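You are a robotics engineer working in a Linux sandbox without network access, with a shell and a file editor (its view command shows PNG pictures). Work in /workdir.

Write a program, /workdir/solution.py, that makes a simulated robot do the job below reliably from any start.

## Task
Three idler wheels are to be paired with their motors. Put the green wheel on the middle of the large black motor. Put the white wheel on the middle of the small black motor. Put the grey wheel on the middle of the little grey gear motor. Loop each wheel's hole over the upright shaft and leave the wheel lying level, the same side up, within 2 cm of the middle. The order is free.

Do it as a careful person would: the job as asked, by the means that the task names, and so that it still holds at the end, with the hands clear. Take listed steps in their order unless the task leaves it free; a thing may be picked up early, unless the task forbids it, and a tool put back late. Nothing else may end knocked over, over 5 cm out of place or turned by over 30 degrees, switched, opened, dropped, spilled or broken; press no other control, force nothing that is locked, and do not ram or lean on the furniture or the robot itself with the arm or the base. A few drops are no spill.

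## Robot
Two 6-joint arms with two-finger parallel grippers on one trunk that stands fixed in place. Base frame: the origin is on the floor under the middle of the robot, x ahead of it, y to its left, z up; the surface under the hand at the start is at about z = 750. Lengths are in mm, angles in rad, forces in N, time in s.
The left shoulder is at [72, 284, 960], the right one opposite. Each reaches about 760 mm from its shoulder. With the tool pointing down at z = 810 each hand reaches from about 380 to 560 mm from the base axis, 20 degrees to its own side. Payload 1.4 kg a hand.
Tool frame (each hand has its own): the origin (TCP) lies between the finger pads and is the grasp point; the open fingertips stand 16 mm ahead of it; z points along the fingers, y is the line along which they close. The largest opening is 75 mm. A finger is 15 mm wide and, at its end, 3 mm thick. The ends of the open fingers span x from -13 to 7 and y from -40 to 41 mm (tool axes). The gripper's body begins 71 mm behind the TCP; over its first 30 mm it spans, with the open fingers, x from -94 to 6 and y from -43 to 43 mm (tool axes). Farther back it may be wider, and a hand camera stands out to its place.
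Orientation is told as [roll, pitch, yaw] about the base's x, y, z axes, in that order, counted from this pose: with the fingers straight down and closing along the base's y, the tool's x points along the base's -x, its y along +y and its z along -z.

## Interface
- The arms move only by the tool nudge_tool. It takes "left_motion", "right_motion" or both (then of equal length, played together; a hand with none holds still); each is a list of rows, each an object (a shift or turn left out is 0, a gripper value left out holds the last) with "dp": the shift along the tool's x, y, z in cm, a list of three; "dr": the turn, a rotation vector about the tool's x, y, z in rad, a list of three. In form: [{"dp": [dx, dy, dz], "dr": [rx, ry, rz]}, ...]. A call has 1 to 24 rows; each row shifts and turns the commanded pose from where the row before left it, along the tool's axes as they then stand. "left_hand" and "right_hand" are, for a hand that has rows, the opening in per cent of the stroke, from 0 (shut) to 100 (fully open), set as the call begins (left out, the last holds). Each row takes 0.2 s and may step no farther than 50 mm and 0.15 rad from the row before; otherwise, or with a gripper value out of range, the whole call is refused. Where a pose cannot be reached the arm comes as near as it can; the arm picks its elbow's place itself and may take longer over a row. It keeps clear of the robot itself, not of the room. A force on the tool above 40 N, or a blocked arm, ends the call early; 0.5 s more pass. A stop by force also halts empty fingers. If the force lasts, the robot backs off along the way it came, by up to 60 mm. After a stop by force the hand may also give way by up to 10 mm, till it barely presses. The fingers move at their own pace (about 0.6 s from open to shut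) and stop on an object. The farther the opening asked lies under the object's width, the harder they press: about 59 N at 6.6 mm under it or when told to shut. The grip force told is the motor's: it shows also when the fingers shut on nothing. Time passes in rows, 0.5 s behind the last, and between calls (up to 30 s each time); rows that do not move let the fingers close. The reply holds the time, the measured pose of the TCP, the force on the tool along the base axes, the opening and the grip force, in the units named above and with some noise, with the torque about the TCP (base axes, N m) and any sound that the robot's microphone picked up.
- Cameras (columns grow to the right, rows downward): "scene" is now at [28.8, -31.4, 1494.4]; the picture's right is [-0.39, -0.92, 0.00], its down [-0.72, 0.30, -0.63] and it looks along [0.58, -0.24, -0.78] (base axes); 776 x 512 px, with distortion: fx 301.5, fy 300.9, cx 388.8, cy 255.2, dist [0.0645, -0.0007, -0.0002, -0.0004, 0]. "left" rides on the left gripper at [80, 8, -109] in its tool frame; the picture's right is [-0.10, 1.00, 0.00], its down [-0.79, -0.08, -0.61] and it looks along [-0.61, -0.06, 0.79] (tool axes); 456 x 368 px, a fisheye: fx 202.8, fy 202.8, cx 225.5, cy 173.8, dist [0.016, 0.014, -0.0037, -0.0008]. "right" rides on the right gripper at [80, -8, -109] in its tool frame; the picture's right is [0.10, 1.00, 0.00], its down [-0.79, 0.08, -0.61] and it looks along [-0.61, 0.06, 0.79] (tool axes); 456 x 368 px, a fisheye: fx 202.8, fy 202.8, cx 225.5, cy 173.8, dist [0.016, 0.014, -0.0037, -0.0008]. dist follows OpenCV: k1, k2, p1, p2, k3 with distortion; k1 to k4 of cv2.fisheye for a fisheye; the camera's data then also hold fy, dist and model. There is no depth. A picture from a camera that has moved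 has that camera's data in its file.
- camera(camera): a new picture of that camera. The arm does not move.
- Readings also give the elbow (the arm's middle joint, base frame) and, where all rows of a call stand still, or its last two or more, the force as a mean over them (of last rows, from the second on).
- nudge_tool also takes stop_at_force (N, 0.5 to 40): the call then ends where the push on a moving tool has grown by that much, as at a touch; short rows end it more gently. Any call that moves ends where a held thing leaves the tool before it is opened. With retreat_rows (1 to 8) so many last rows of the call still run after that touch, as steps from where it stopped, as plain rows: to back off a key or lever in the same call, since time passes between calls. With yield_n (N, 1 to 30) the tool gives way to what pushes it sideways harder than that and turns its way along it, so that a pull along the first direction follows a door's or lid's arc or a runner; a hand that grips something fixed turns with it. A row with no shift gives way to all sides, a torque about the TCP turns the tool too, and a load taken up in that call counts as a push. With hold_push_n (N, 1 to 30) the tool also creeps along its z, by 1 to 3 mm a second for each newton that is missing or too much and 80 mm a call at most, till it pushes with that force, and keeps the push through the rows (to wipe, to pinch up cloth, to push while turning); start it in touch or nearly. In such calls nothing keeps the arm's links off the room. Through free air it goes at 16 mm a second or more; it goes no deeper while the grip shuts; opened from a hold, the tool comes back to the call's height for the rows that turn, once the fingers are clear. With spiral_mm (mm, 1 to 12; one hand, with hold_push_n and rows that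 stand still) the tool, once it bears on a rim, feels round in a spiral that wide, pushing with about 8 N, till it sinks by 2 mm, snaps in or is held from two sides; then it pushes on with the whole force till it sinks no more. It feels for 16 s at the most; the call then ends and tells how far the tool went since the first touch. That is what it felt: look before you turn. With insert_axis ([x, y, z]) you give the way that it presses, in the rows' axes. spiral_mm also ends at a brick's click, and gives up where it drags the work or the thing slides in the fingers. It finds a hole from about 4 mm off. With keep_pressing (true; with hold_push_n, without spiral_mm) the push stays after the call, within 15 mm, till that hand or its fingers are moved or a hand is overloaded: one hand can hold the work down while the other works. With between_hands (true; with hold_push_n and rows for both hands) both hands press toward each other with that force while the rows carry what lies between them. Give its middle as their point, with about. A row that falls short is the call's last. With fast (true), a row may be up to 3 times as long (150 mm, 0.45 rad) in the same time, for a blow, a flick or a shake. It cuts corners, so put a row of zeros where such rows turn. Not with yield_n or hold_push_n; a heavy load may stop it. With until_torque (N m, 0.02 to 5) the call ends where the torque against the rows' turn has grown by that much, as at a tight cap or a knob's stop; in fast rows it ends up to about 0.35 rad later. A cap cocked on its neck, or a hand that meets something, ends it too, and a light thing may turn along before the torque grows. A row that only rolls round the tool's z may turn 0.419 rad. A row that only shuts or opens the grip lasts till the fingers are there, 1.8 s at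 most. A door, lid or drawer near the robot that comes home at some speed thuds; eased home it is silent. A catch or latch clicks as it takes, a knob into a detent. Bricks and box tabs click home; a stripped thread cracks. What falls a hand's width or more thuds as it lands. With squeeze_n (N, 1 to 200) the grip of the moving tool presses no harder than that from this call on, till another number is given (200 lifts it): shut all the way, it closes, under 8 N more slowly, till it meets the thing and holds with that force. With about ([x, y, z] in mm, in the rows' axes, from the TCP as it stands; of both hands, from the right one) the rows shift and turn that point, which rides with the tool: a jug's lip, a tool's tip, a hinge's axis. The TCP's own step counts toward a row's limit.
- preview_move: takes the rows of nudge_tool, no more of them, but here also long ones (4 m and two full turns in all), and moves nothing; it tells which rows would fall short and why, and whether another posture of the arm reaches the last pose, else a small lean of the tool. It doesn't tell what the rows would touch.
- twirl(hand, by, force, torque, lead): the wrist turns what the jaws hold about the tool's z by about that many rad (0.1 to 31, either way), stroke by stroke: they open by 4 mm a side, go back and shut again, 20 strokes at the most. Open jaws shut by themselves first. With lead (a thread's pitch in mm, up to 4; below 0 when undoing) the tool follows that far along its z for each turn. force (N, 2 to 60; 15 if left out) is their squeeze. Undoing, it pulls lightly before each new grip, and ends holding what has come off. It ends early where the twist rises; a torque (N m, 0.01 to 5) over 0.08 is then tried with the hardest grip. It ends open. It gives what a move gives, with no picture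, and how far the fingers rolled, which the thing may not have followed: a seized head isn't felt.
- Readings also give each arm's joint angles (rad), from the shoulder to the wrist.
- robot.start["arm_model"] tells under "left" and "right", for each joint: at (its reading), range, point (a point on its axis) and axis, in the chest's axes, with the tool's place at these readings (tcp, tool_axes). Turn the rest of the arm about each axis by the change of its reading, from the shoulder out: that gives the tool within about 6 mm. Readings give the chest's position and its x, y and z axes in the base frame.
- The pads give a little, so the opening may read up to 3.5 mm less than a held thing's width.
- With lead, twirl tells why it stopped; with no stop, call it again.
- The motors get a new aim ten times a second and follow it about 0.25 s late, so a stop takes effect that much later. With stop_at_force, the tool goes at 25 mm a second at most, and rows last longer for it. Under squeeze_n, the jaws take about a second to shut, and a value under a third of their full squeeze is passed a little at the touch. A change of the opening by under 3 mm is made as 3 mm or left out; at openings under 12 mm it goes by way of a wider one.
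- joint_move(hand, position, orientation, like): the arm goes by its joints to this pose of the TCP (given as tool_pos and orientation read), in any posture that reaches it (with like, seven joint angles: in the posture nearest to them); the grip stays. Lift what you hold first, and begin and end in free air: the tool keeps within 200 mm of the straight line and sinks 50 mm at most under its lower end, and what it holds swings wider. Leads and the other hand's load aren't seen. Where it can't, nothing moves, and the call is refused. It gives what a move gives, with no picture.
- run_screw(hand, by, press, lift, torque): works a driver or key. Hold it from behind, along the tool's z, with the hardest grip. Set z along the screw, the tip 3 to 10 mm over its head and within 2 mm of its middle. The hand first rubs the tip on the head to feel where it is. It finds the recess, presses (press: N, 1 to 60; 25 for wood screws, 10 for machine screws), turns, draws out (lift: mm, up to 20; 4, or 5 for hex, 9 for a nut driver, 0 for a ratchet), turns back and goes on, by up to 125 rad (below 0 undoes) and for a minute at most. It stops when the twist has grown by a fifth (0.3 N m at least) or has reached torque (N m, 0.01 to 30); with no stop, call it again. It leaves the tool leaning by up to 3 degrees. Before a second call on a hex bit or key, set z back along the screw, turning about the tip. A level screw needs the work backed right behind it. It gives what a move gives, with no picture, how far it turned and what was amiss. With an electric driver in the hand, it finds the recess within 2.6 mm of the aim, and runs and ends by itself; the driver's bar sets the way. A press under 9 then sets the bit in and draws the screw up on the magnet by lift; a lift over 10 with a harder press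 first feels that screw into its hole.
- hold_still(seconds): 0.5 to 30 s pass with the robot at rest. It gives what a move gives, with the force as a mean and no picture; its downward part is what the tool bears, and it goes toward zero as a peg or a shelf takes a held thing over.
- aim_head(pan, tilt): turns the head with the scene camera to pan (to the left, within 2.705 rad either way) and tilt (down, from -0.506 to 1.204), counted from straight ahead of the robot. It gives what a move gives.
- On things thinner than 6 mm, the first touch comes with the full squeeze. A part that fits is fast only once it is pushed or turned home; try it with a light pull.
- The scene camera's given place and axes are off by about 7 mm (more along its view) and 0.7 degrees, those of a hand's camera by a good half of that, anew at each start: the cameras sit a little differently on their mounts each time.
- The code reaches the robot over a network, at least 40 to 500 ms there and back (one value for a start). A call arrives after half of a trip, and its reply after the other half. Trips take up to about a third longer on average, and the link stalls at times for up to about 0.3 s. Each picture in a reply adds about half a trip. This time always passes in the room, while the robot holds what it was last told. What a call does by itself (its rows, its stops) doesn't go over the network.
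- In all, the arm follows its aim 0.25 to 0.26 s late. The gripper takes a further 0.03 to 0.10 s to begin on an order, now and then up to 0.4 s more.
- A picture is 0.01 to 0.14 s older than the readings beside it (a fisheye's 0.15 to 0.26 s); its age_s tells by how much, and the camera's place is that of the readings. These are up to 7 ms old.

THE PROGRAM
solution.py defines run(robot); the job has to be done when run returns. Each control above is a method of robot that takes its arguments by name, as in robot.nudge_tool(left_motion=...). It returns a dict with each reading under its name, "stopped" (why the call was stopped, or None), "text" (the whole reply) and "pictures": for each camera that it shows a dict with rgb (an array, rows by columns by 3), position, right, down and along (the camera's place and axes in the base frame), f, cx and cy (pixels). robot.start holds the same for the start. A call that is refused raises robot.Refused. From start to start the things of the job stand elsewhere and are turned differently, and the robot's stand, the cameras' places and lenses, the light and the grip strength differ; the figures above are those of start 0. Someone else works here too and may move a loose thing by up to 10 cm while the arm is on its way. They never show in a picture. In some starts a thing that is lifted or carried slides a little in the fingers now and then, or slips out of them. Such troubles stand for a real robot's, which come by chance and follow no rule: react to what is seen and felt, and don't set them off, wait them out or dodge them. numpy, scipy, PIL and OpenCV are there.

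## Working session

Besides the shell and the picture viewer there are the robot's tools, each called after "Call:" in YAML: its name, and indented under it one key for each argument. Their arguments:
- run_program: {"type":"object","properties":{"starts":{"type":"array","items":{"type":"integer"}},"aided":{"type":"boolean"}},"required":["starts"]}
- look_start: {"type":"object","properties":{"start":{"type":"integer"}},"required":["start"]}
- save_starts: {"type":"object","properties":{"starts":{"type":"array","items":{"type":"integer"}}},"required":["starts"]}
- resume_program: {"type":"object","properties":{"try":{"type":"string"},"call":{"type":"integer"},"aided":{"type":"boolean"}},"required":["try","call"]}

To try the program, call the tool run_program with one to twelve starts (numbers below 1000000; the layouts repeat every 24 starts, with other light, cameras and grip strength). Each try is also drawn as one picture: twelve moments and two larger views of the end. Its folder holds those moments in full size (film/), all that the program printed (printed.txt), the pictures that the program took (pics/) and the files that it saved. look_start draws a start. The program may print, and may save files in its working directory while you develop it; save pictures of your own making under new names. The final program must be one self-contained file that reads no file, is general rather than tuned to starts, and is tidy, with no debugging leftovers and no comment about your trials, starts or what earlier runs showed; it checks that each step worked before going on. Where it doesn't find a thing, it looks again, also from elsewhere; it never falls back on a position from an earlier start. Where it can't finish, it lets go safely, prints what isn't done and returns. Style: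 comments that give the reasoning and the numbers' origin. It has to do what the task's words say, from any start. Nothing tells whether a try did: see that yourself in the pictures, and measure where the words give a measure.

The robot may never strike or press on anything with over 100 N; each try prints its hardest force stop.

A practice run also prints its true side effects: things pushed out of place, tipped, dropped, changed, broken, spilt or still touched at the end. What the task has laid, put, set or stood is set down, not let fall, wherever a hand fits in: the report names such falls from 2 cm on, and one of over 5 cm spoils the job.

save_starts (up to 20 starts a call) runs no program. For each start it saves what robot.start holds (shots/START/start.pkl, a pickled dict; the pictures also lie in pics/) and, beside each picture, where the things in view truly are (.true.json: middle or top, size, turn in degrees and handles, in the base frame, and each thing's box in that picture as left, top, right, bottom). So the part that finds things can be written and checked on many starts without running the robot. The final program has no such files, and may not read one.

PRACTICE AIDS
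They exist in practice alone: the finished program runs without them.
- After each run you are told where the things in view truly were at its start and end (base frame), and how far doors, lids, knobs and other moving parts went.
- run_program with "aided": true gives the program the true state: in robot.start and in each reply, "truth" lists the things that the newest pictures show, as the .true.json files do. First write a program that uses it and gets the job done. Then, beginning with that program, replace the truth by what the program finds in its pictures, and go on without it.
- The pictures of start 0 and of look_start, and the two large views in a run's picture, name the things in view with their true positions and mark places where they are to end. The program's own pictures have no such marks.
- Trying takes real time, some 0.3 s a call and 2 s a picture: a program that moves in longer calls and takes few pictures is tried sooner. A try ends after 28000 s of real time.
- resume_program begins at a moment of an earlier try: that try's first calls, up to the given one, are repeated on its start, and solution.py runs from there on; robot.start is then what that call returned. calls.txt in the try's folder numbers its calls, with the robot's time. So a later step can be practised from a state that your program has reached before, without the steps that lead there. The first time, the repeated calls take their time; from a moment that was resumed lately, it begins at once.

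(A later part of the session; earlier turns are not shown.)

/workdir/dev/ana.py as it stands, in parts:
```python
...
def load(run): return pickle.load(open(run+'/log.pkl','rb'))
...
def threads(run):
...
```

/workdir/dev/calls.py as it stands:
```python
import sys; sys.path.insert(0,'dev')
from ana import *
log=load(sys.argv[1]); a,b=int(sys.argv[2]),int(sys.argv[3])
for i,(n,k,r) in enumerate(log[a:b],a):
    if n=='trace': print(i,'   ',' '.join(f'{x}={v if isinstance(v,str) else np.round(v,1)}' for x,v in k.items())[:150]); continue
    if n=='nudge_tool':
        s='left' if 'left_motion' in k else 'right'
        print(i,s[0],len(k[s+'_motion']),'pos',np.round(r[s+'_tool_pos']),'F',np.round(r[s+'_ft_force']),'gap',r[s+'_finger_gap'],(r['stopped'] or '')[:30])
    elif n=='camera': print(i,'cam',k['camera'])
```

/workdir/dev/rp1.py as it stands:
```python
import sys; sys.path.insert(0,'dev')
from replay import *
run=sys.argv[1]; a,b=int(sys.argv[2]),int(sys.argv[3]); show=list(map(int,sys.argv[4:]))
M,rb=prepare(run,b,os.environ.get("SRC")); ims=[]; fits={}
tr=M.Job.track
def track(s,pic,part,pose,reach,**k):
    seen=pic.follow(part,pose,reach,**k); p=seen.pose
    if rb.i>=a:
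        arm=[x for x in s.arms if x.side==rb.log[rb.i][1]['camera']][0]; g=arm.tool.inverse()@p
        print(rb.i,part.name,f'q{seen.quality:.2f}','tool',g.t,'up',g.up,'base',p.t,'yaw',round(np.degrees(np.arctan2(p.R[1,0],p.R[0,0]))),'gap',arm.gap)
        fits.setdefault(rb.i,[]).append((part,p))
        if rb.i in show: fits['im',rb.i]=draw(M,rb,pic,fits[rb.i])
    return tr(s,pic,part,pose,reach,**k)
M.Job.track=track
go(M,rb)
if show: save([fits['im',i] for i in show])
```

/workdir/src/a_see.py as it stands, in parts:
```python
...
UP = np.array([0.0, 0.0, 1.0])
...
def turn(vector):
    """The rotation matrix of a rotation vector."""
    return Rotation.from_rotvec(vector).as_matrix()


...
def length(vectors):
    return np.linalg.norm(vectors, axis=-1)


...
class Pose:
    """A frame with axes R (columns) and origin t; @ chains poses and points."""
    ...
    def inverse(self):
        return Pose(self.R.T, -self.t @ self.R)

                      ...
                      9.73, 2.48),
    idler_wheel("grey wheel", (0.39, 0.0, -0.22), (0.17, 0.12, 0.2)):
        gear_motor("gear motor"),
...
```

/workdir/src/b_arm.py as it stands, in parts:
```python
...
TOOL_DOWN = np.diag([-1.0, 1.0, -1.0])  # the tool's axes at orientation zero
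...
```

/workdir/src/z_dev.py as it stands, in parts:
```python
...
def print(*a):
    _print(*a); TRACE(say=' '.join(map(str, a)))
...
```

View /workdir/dev/m1.png

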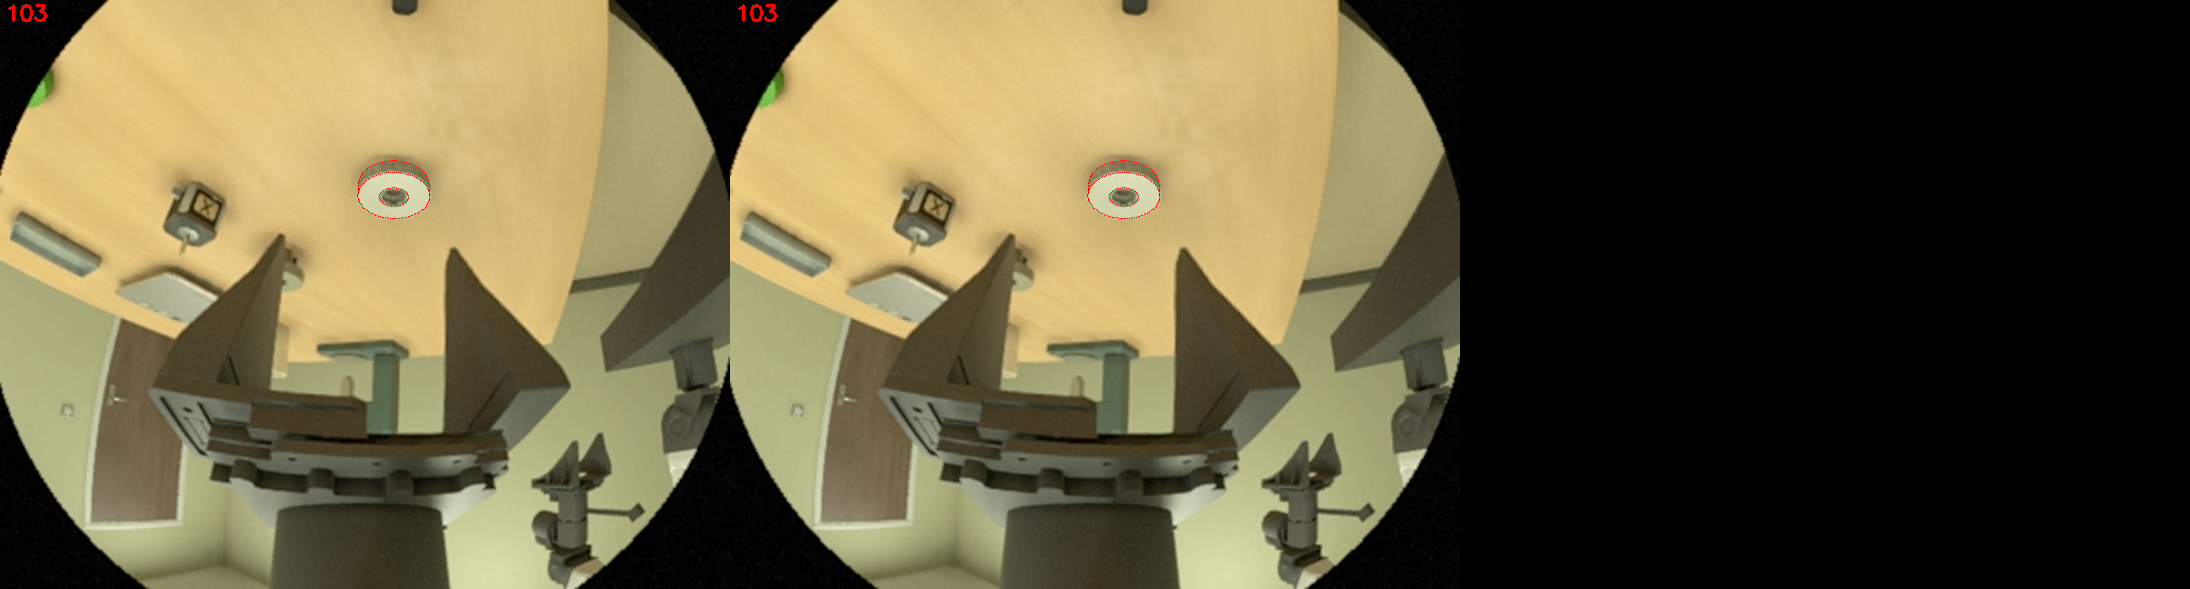

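```bash
cd /workdir && python3 dev/rp1.py runs/015_start46 190 258 203 255 >/dev/null
```

```text
(no output)
```

View /workdir/dev/m1.png

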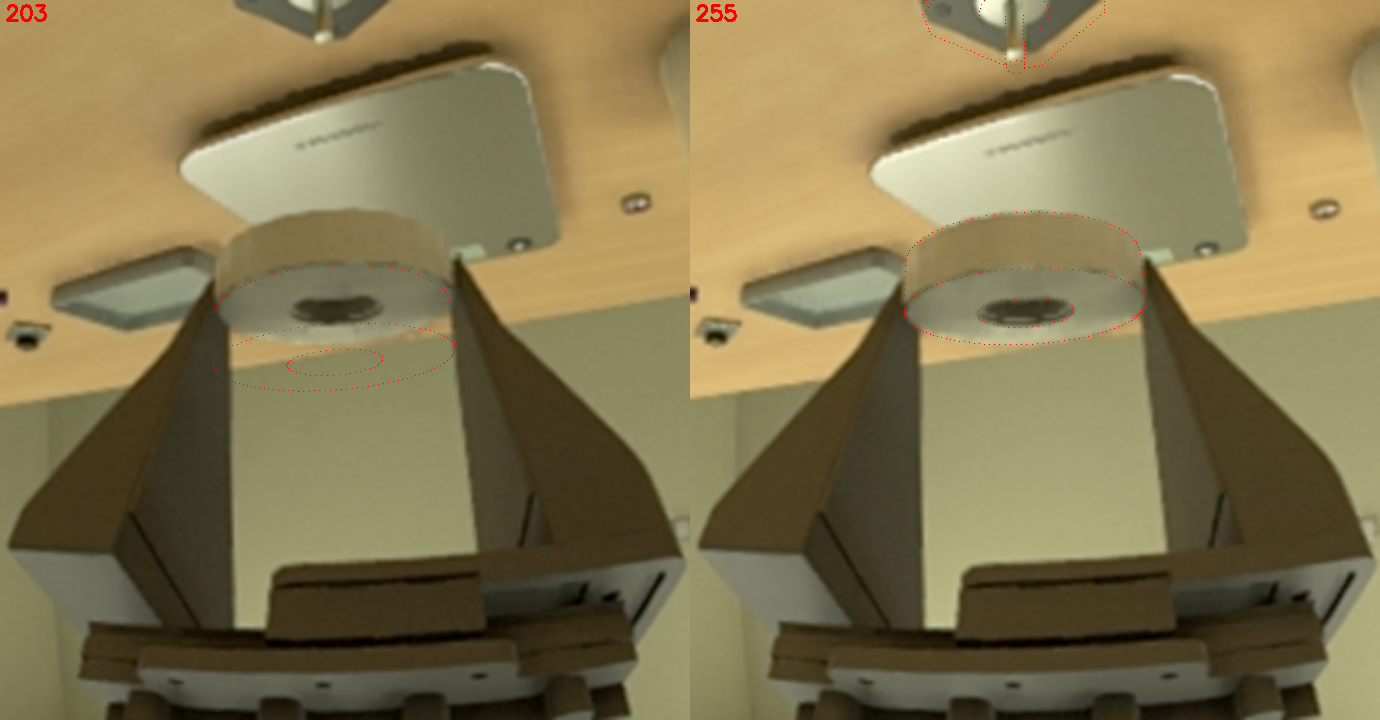

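```bash
cd /workdir && python3 - <<'E'
import sys; sys.path.insert(0,'dev')
from ana import *
import glob
def tool(r,s): return Pose(Rotation.from_euler('xyz',r[s+'_orientation']).as_matrix()@TOOL_DOWN,r[s+'_tool_pos'])
def cam(d): return Pose(Rotation.from_matrix(np.array([d['right'],d['down'],d['along']]).T).as_matrix(),d['position'])
for run in sorted(glob.glob('runs/015*')):
    log=load(run); st=log[0][2]; D=[]
    for i,(n,k,r) in enumerate(log):
        if n=='nudge_tool': last=r; rows=len(k.get('left_motion',k.get('right_motion')))
        if n=='camera' and k['camera']!='scene':
            s=k['camera']; m=tool(last,s).inverse()@cam(r['pictures'][s])
            D.append((i,length(m.t-[80,8 if s=='left' else -8,-109]),rows)); keys=list(r); pk={k:v for k,v in r['pictures'][s].items() if k!='rgb'}
    d=np.array([x[1] for x in D]); print(run[5:],np.percentile(d,[50,90,100]),[(i,round(x,1),n) for i,x,n in D if x>2.5][:8])
print(keys,pk); print({k:v for k,v in st['pictures']['left'].items() if k!='rgb'}); print(r.get('text'))
E
python3 dev/calls.py runs/015_start46 196 206
```

```text
015_start34 [0.99 1.27 1.52] []
015_start35 [1.38 1.6  1.85] []
015_start36 [0.62 0.84 1.2 ] []
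015_start37 [1.45 1.67 1.83] []
015_start39 [0.85 1.05 1.3 ] []
015_start40 [0.87 1.21 1.51] []
015_start41 [1.3  1.68 1.9 ] []
015_start42 [1.37 1.55 1.75] []
015_start43 [1.46 1.68 2.14] []
015_start45 [0.82 1.36 1.56] []
015_start46 [1.19 1.48 6.49] [(203, np.float64(6.5), 5)]
015_start47 [0.77 0.95 1.19] []
['stopped', 'text', 'taken', 'truth', 'pictures'] {'position': array([ 230. , -313.4,  885.1]), 'right': array([ 0.08,  1.  , -0.03]), 'down': array([0.09, 0.02, 1.  ]), 'along': array([ 0.99, -0.09, -0.09]), 'f': 202.8, 'cx': 225.5, 'cy': 173.8, 'fy': 202.8, 'dist': array([ 0.02,  0.01, -0.  , -0.  ]), 'model': 'fisheye', 'age_s': 0.181}
{'position': array([ 185.9,   73.6, 1076.6]), 'right': array([0.1, 1. , 0. ]), 'down': array([ 0.78, -0.08,  0.62]), 'along': array([ 0.61, -0.06, -0.79]), 'f': 202.8, 'cx': 225.5, 'cy': 173.8, 'fy': 202.8, 'dist': array([ 0.02,  0.01, -0.  , -0.  ]), 'model': 'fisheye', 'age_s': 0.164}
taken
196 l 5 pos [352. 185. 874.] F [-0. -1. -5.] gap 54.8 
197 l 3 pos [363. 190. 892.] F [ 4. -2. -1.] gap 54.8 
198 l 8 pos [576. 114. 886.] F [-6.  2.  0.] gap 54.8 
199 cam left
200     grip=[ 6.1 -0.1 19.1] up=[-59.2   0.8 -80.6] gap=54.8
201 cam scene
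202 l 5 pos [630. 105. 847.] F [13. -5. -0.] gap 54.8 
203 cam left
204     say=Setback: the white wheel is not where it just was.
```

```bash
cd /workdir && cat > dev/thr.py <<'E'
import sys; sys.path.insert(0,'dev')
from ana import *
run=sys.argv[1]; a,b=int(sys.argv[2]),int(sys.argv[3]); log=load(run)
prev=None
for i,w,side,k,true,pic in threads(run):
    if a<=i<=b:
        m=max(x for x in range(i) if log[x][0]=='nudge_tool'); r=log[m][2]
        j=np.array(r[side+'_joint angles']); R=Rotation.from_euler('xyz',r[side+'_orientation']).as_matrix()@TOOL_DOWN
        hd=np.arctan2(-R[0,1],R[1,1]); cmd=sum(np.array(x.get('dp',[0,0,0]))*10 for x in log[m][1][side+'_motion']); cmd=(R@cmd)@turn(hd*UP)
        dj='' if prev is None else ' dj'+''.join(f'{x:4.0f}' for x in (j-prev)[[0,1,3,4,5]]*1000); prev=j
        g=[t['centre'][:2] for t in pic.get('truth',[]) if t['name']=='small gear motor']
        print(f"{i} c{cmd[0]:5.1f}{cmd[1]:5.1f}{cmd[2]:5.1f} > ov{k['over']:5.1f} as{k['aside'][0]:5.1f}{k['aside'][1]:5.1f} tr{true[0]:3.0f}{true[1]:3.0f}{dj}",*(np.array(g[0],int) if g else []))
E
python3 dev/thr.py runs/015_start43 169 500
```

```text
204 c  0.1 -4.8-16.1 > ov 32.6 as -5.0  1.0 tr -5  0 622 271
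208 c -3.2  0.6 -7.2 > ov 24.4 as -2.0  1.7 tr -3  1 dj   0   3  30 -31   0 622 271
212 c -1.0  1.1 -7.1 > ov 18.2 as -1.7  1.7 tr -2  2 dj  -3  11  10 -23   0 622 271
216 c -1.2  1.6 -0.6 > ov 16.8 as -0.9  2.0 tr -2  2 dj  -2   0   4  -4   0 622 271
220 c -0.6  1.8 -0.5 > ov 16.6 as -0.8  2.0 tr -1  2 dj  -2   0   1   0   0 622 271
224 c -0.5  1.8 -0.5 > ov 16.1 as -0.4 -0.2 tr -1 -0 dj  -3   2   0   0  -4 622 271
228 c  0.0 -0.2 -7.0 > ov  9.7 as -0.4 -0.5 tr -1 -0 dj   0  14   4 -19   0 622 271
232 c -0.3 -0.8 -0.5 > ov  7.9 as -0.3 -0.2 tr  0  0 dj   0   0   5  -5   0 622 271
236 c  0.3 -0.2-11.4 > ov  0.9 as -1.7 -0.7 tr -3 -1 dj   2  19   5 -31   0 622 271
240 c  0.3 -0.0 -4.4 > ov  1.2 as -3.2 -1.4 tr -4 -1 dj   0   3   2 -20  -1 624 271
245 c  0.0  0.0 26.3 > ov 26.6 as  1.3  0.7 tr  1  0 dj  -2 -63 -35 147   0 617 271
249 c  1.3  0.4 -6.9 > ov 27.2 as -0.5  0.0 tr -1 -0 dj   0   2   0  -7   0 617 271
253 c  0.1 -0.0 -7.0 > ov 29.9 as -4.3 -1.6 tr -5 -1 dj   0   0   0 -19   0 617 271
257 c -2.7 -1.2 -7.1 > ov 23.7 as -1.8 -1.1 tr -3 -1 dj   0   4  25 -28   0 617 271
261 c -1.2 -1.2 -0.5 > ov 21.2 as -0.9 -0.4 tr -2 -1 dj   2   0   7  -7   0 617 271
265 c -0.2 -0.4 -7.0 > ov 17.9 as -2.2 -1.0 tr -3 -1 dj   0   8   5 -19   0 617 271
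269 c -1.5 -1.1 -0.6 > ov 14.0 as  0.4 -0.0 tr  0  0 dj   1   0  12  -7   0 617 271
273 c  0.6 -0.1 -7.0 > ov  9.8 as -0.6 -0.5 tr -2 -1 dj   0  11   5 -19   1 617 271
277 c -0.2 -0.4 -4.8 > ov  4.9 as -0.5 -0.3 tr -1 -0 dj   0   9   7 -16   0 617 271
281 c  0.1 -0.3 -8.4 > ov  0.7 as -1.4 -0.7 tr -2 -1 dj   0  12   2 -23   0 619 271
285 c  0.3 -0.0 -4.2 > ov  1.1 as -2.1 -1.0 tr -3 -1 dj   2   3   0 -14   0 621 271
290 c -0.2 -0.1 29.6 > ov 27.9 as -0.2 -0.1 tr -1 -0 dj  -2 -62 -44 152  -1 613 271
294 c  0.3 -0.2 -7.0 > ov 29.1 as -1.3 -0.4 tr -3 -1 dj   0   1   0  -7   0 613 271
298 c -0.5 -0.4 -7.0 > ov 27.6 as -3.8 -0.8 tr -5 -1 dj   2   0  11 -24   1 613 271
302 c -2.3 -0.7 -7.1 > ov 22.5 as -1.6 -0.2 tr -3 -1 dj   0   2  24 -28   0 613 271
306 c -0.8 -0.3 -7.1 > ov 20.3 as -1.0 -0.2 tr -3 -1 dj   0   0  16 -25   0 613 271
310 c -0.4 -0.3 -7.0 > ov 12.5 as -1.1 -0.3 tr -2 -1 dj  -2  16   9 -21  -1 613 271
314 c -0.4 -0.3 -7.0 > ov  4.8 as -1.0 -0.1 tr -2 -1 dj   2  12   9 -21   1 613 271
318 c -0.6 -0.1 -1.5 > ov  3.1 as  0.0  0.0 tr -1 -0 dj   0   2   5  -7   0 613 271
322 c  0.4 -0.0 -6.6 > ov  0.7 as -1.6 -0.5 tr -2 -1 dj   0   8   1 -17   0 613 271
326 c  0.3 -0.0 -4.2 > ov  0.8 as -2.9 -1.1 tr -3 -1 dj   0   4   0 -18   0 616 271
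331 c -0.1  0.0 29.0 > ov 28.1 as  1.1  0.1 tr  0  0 dj   0 -66 -38 154  -1 607 270
335 c  1.1  0.0 -6.9 > ov 28.6 as -0.6 -0.1 tr -1 -0 dj   0   0   0  -7   0 607 270
339 c  0.1 -0.1 -7.0 > ov 31.5 as -4.3 -1.3 tr -6 -2 dj   0   1   2 -19   1 607 270
343 c -2.7 -1.1 -7.1 > ov 25.5 as -2.2 -0.8 tr -3 -1 dj   0   2  26 -32   0 607 270
347 c -1.2 -0.7 -7.1 > ov 19.8 as -1.9 -0.3 tr -3 -1 dj   0   7  14 -22   0 607 270
351 c -1.0 -0.3 -7.0 > ov 12.2 as -1.0 -0.2 tr -2 -1 dj   0  11  12 -25   0 607 270
355 c -0.4 -0.2 -7.0 > ov  5.8 as -0.8 -0.1 tr -1 -0 dj   2  12  11 -22   0 607 270
359 c -0.5 -0.1 -1.5 > ov  3.9 as -0.3 -0.0 tr -1 -0 dj  -2   1   3  -6   0 607 270
363 c  0.1 -0.1 -7.4 > ov -2.5 as -0.0 -0.3 tr -1 -0 dj   2  18   2 -17   0 608 270
367 c  0.4 -0.3-10.0 > ov-13.5 as -0.3 -0.3 tr -1 -0 dj   0  23   7 -30   0 608 270
371 c  0.1 -0.0 -2.5 > ov-14.1 as -0.7 -0.1 tr -1 -0 dj   0   3   0  -7   0 609 270
```

```bash
cd /workdir && cat > dev/gstat.py <<'E'
import sys; sys.path.insert(0,'dev')
from ana import *
for run in sys.argv[1:]:
    log=load(run); T=[x for x in threads(run) if x[1]=='grey wheel']
    if not T: continue
    pl=[k for n,k,r in log if n=='trace' and k.get('wheel')=='grey wheel'][-1]
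    d=np.array([np.r_[k['aside'][:2],k['left']]-true for i,w,s,k,true,pic in T if -1<k['over']<12])
    out=''
    for a,b in zip(T,T[1:]):
        if a[3]['over']>2 and b[3]['over']<2:
            k=b[3]; nxt=[x for x in T if x[0]>b[0]][:2]
            ok=k['over']<-2 or any(x[3]['over']<-2 for x in nxt)
            out+=f" [{a[3]['over']:.0f}:{a[3]['aside'][0]:.1f},{a[3]['aside'][1]:.1f}>{k['over']:.1f}:{k['aside'][0]:.1f},{k['aside'][1]:.1f}{' IN' if ok else ''}]"
    print(run[5:].replace('_start',' '),f"p{pl['pitch']:.2f} t{pl['tilt']} r{pl['r'][1]:.0f} tu{pl['turns'][1]:.1f}",'bias',np.round(np.nanmean(d,0),1),out[:230])
E
python3 dev/gstat.py runs/01[1245]* 2>&1 | grep -v Warn
```

```text
011 20 p0.56 t0.0 r497 tu-0.5 bias [ 0.8 -0.5  0.7]  [3:0.0,0.3>0.6:-0.3,0.3] [6:-0.3,-0.4>0.6:-0.9,-0.4] [6:-0.4,-0.0>-3.5:-0.1,0.4 IN]
012 0 p0.80 t0.0 r619 tu0.0 bias [1.5 0.2 0.3]  [5:0.4,-0.2>-4.4:1.1,-0.1 IN]
012 14 p0.64 t0.0 r512 tu0.0 bias [-0.1 -0.2 -0.3]  [7:-0.2,-0.6>0.8:-3.7,-0.7] [2:0.8,-0.9>-0.9:1.6,-0.8 IN]
012 7 p0.56 t0.0 r526 tu-0.2 bias [-0.7 -0.8 -0.7]  [6:-0.1,-0.3>0.9:-2.6,0.4] [3:0.4,0.6>-1.0:0.8,0.5 IN]
014 25 p0.72 t0.08 r617 tu-0.5 bias [5.9 1.1 0.2]  [2:-2.3,-0.2>0.8:-2.9,-0.2] [3:-0.4,-1.1>0.5:0.2,-1.1] [3:1.2,0.2>1.6:0.4,-0.1] [4:-1.2,-0.3>0.6:-0.3,-0.2] [7:-0.6,0.1>0.7:-2.6,-0.3] [8:0.7,-0.4>0.8:-2.6,-0.6] [6:0.2,-0.4>0.7:-1.8,-0.4] [2:-1.5,-1.3>1.4:-2.9,-1.2] [7:-0.4,0.2>
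014 26 p0.56 t0.0 r502 tu0.0 bias [-0.4 -0.1 -0.3]  [8:0.2,0.6>-0.5:-1.6,0.4] [9:0.0,-0.1>-3.6:-0.5,-0.1 IN]
014 28 p0.80 t0.16 r686 tu0.0 bias [-1.   0.1 -0.1]  [3:0.5,0.5>-2.6:-0.0,0.3 IN]
014 29 p0.72 t0.0 r547 tu-0.5 bias [0.5 0.4 0.1]  [5:-0.2,0.0>1.0:-0.6,-0.2] [3:1.2,0.2>1.9:-1.8,-0.4 IN]
014 30 p0.64 t0.0 r549 tu0.0 bias [-0.3 -0.2  0.3]  [5:-0.4,0.1>-0.4:2.1,-0.2 IN]
014 31 p0.64 t0.0 r561 tu0.0 bias [0.1 0.1 0.1]  [6:0.6,0.2>-3.5:1.0,0.4 IN]
014 32 p0.80 t0.0 r605 tu0.8 bias [ 0.8 -0.1  0.6]  [7:-0.4,-0.0>-0.4:-0.7,-0.1 IN]
014 33 p0.64 t0.0 r560 tu0.0 bias [1.  0.4 0.3]  [2:1.0,0.5>1.1:0.5,0.5 IN]
014 38 p0.56 t0.0 r495 tu0.0 bias [-1.2 -0.  -0. ]  [8:-0.4,0.5>-3.0:1.1,0.4 IN]
014 51 p0.56 t0.0 r489 tu0.0 bias [-0.   0.6  0. ]  [3:0.7,0.5>1.7:-0.4,0.6 IN]
015 34 p0.80 t0.08 r665 tu0.2 bias [-1.2 -0.3  0.5]  [3:-0.8,-0.3>1.1:-1.8,-0.3 IN]
015 36 p0.72 t0.0 r604 tu0.0 bias [-0.3 -0.1 -0.3]  [4:-0.5,0.3>-0.3:-3.9,-0.8] [3:0.4,-0.8>1.9:0.7,-0.9] [3:0.4,1.1>0.8:-1.1,1.0] [7:-0.4,0.3>-2.3:-1.0,0.7 IN]
015 37 p0.80 t0.0 r593 tu0.2 bias [0.8 0.4 0.3]  [12:-2.9,0.3>1.9:0.4,0.1 IN]
015 39 p0.72 t0.0 r596 tu0.0 bias [0.2 0.1 0.7]  [3:0.6,-0.2>-4.4:0.6,-0.1 IN]
015 40 p0.72 t0.0 r598 tu0.0 bias [0.7 0.6 0.4]  [4:0.1,-0.4>-0.5:-0.5,-0.2 IN]
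015 41 p0.80 t0.0 r618 tu0.0 bias [ 1.5 -0.3  0.4]  [8:-0.2,0.4>0.9:-1.7,0.4] [6:1.0,-0.4>1.8:2.1,-0.5 IN]
015 42 p0.80 t0.08 r672 tu0.0 bias [ 0.3 -0.2  0.1]  [5:-1.7,-0.7>1.4:-1.2,-0.9] [9:-0.2,-0.2>1.1:-2.6,-0.3] [2:-0.6,-0.3>0.7:-2.8,-0.1] [3:-0.7,-0.2>1.6:-0.8,-0.2] [5:-1.4,0.0>0.3:0.7,-0.3 IN]
015 43 p0.72 t0.0 r576 tu-0.2 bias [0.6 0.  0.4]  [8:-0.3,-0.2>0.9:-1.7,-0.7] [5:-0.5,-0.3>0.7:-1.4,-0.7] [3:0.0,0.0>0.7:-1.6,-0.5] [4:-0.3,-0.0>-2.5:-0.0,-0.3 IN]
015 45 p0.72 t0.0 r573 tu0.0 bias [1.1 0.4 0.8]  [5:-0.4,-0.1>-3.2:-0.9,-0.1 IN]
015 46 p0.56 t0.0 r526 tu0.0 bias [-0.5  0.4 -0.2]  [7:-0.1,-0.6>-3.1:2.0,-0.7 IN]
015 47 p0.64 t0.0 r555 tu0.0 bias [-0.2 -0.6  0.2]  [8:0.1,-0.5>-2.0:1.5,-0.0 IN]
```

```bash
cd /workdir && python3 dev/calls.py runs/015_start41 105 138 | grep -v cam; python3 - <<'E'
import sys; sys.path.insert(0,'dev')
from ana import *
import glob
for run in sorted(glob.glob('runs/015*')):
    if '35' in run: continue
    log=load(run); seq=[]; out=''
    for n,k,r in log:
        if n=='trace' and 'pick' in k: seq.append(k['pick'])
        if n=='nudge_tool': last=r; s='left' if 'left_motion' in k else 'right'
        if n=='nudge_tool' and 'squeeze_n' in k: out+=f" | {len(seq)} {np.round(seq[-1],1)} Fz{prevF:.0f}"; seq=[]
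        if n=='nudge_tool': prevF=r[s+'_ft_force'][2]
        if n=='trace' and 'wheel' in k: seq=[]
    print(run[5:],out)
E
```

```text
105     wheel=grey wheel arm=left pitch=0.8 turns=[0. 0.] tilt=0.0 cost=[0.4 0.8] r=[495.5 617.9]
106 l 20 pos [331. 127. 893.] F [1. 0. 1.] gap 75.1 
107 l 5 pos [415.  59. 872.] F [-2.  2.  0.] gap 75.1 
110 l 5 pos [459.  38. 817.] F [-3.  2.  1.] gap 75.1 
112     pick=[ -1.  -10.5  50. ]
113 l 4 pos [471.  46. 790.] F [-2. -0.  1.] gap 75.1 
115     pick=[ 5.3  5.2 24. ]
116 l 4 pos [466.  45. 773.] F [-0.  0.  2.] gap 75.1 
118     pick=[-2.1  6.2  9. ]
119 l 4 pos [463.  38. 762.] F [-2.  1.  2.] gap 75.1 
121     pick=[ 1.8 -6.5 -2.5]
122 l 3 pos [463.  42. 762.] F [-2. -0.  1.] gap 74.9 
124     pick=[ 1.2 -6.3 -3.9]
125 l 3 pos [466.  48. 762.] F [ 2.  0. -2.] gap 75.1 
127     pick=[-3.   5.8 -2. ]
128 l 3 pos [465.  46. 762.] F [-1. -0. -1.] gap 75.1 
130     pick=[-7.3  6.2 -1.1]
131 l 3 pos [465.  38. 765.] F [-1.  2.  0.] gap 75.1 
133     pick=[-12.6  -2.    3.9]
134 l 4 pos [478.  31. 768.] F [-5.  2.  3.] gap 75.1 
136     pick=[ 1.5 -3.9  5.9]
137     say=Setback: the fingers did not get round the grey wheel.
015_start34  | 4 [2.8 0.1 0.1] Fz1 | 4 [ 0.5 -0.2  1.1] Fz2 | 4 [-0.3  0.9 -0.1] Fz3
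015_start36  | 6 [-1.1  0.6 -1.1] Fz-1 | 4 [-1.   0.7 -0.3] Fz3 | 4 [0.8 2.3 0.1] Fz2
015_start37  | 4 [-2.8 -0.9 -0.4] Fz2 | 4 [-0.3 -0.2  0.5] Fz2 | 4 [-0.1 -1.4  0. ] Fz2
015_start39  | 4 [ 0.1 -0.5 -0.5] Fz3 | 4 [-0.6  2.1 -1. ] Fz3 | 4 [ 0.6  1.6 -0.5] Fz3
015_start40  | 4 [-1.   0.6 -0.3] Fz3 | 4 [ 1.3 -0.1  0.1] Fz3 | 4 [ 0.1  0.3 -0.3] Fz2
015_start41  | 4 [-1.7 -0.3 -0.2] Fz2 | 4 [-1.1  0.5 -0.2] Fz2 | 4 [-1.8 -1.3 -0.5] Fz3
015_start42  | 4 [0.1 0.7 0.3] Fz2 | 4 [ 0.5 -0.9 -0.1] Fz4 | 4 [ 0.3 -0.1  0.3] Fz3
015_start43  | 4 [-1.6 -1.   0. ] Fz4 | 4 [ 0.9 -0.9  0.1] Fz3 | 4 [ 0.3 -0.3 -0.1] Fz2
015_start45  | 4 [-1.1  0.8 -0.5] Fz4 | 4 [ 0.1  0.1 -0.5] Fz3 | 4 [-2.9  1.  -0.1] Fz2
015_start46  | 4 [ 1.7 -0.8  1.6] Fz3 | 4 [-0.6  1.2  0.1] Fz2 | 4 [0.7 0.3 0.7] Fz2 | 4 [ 0.8 -1.3 -0.2] Fz2
015_start47  | 4 [-0.1  1.  -0.1] Fz1 | 4 [2.9 2.5 0.6] Fz2 | 5 [-0.5  1.2  0.6] Fz2
```

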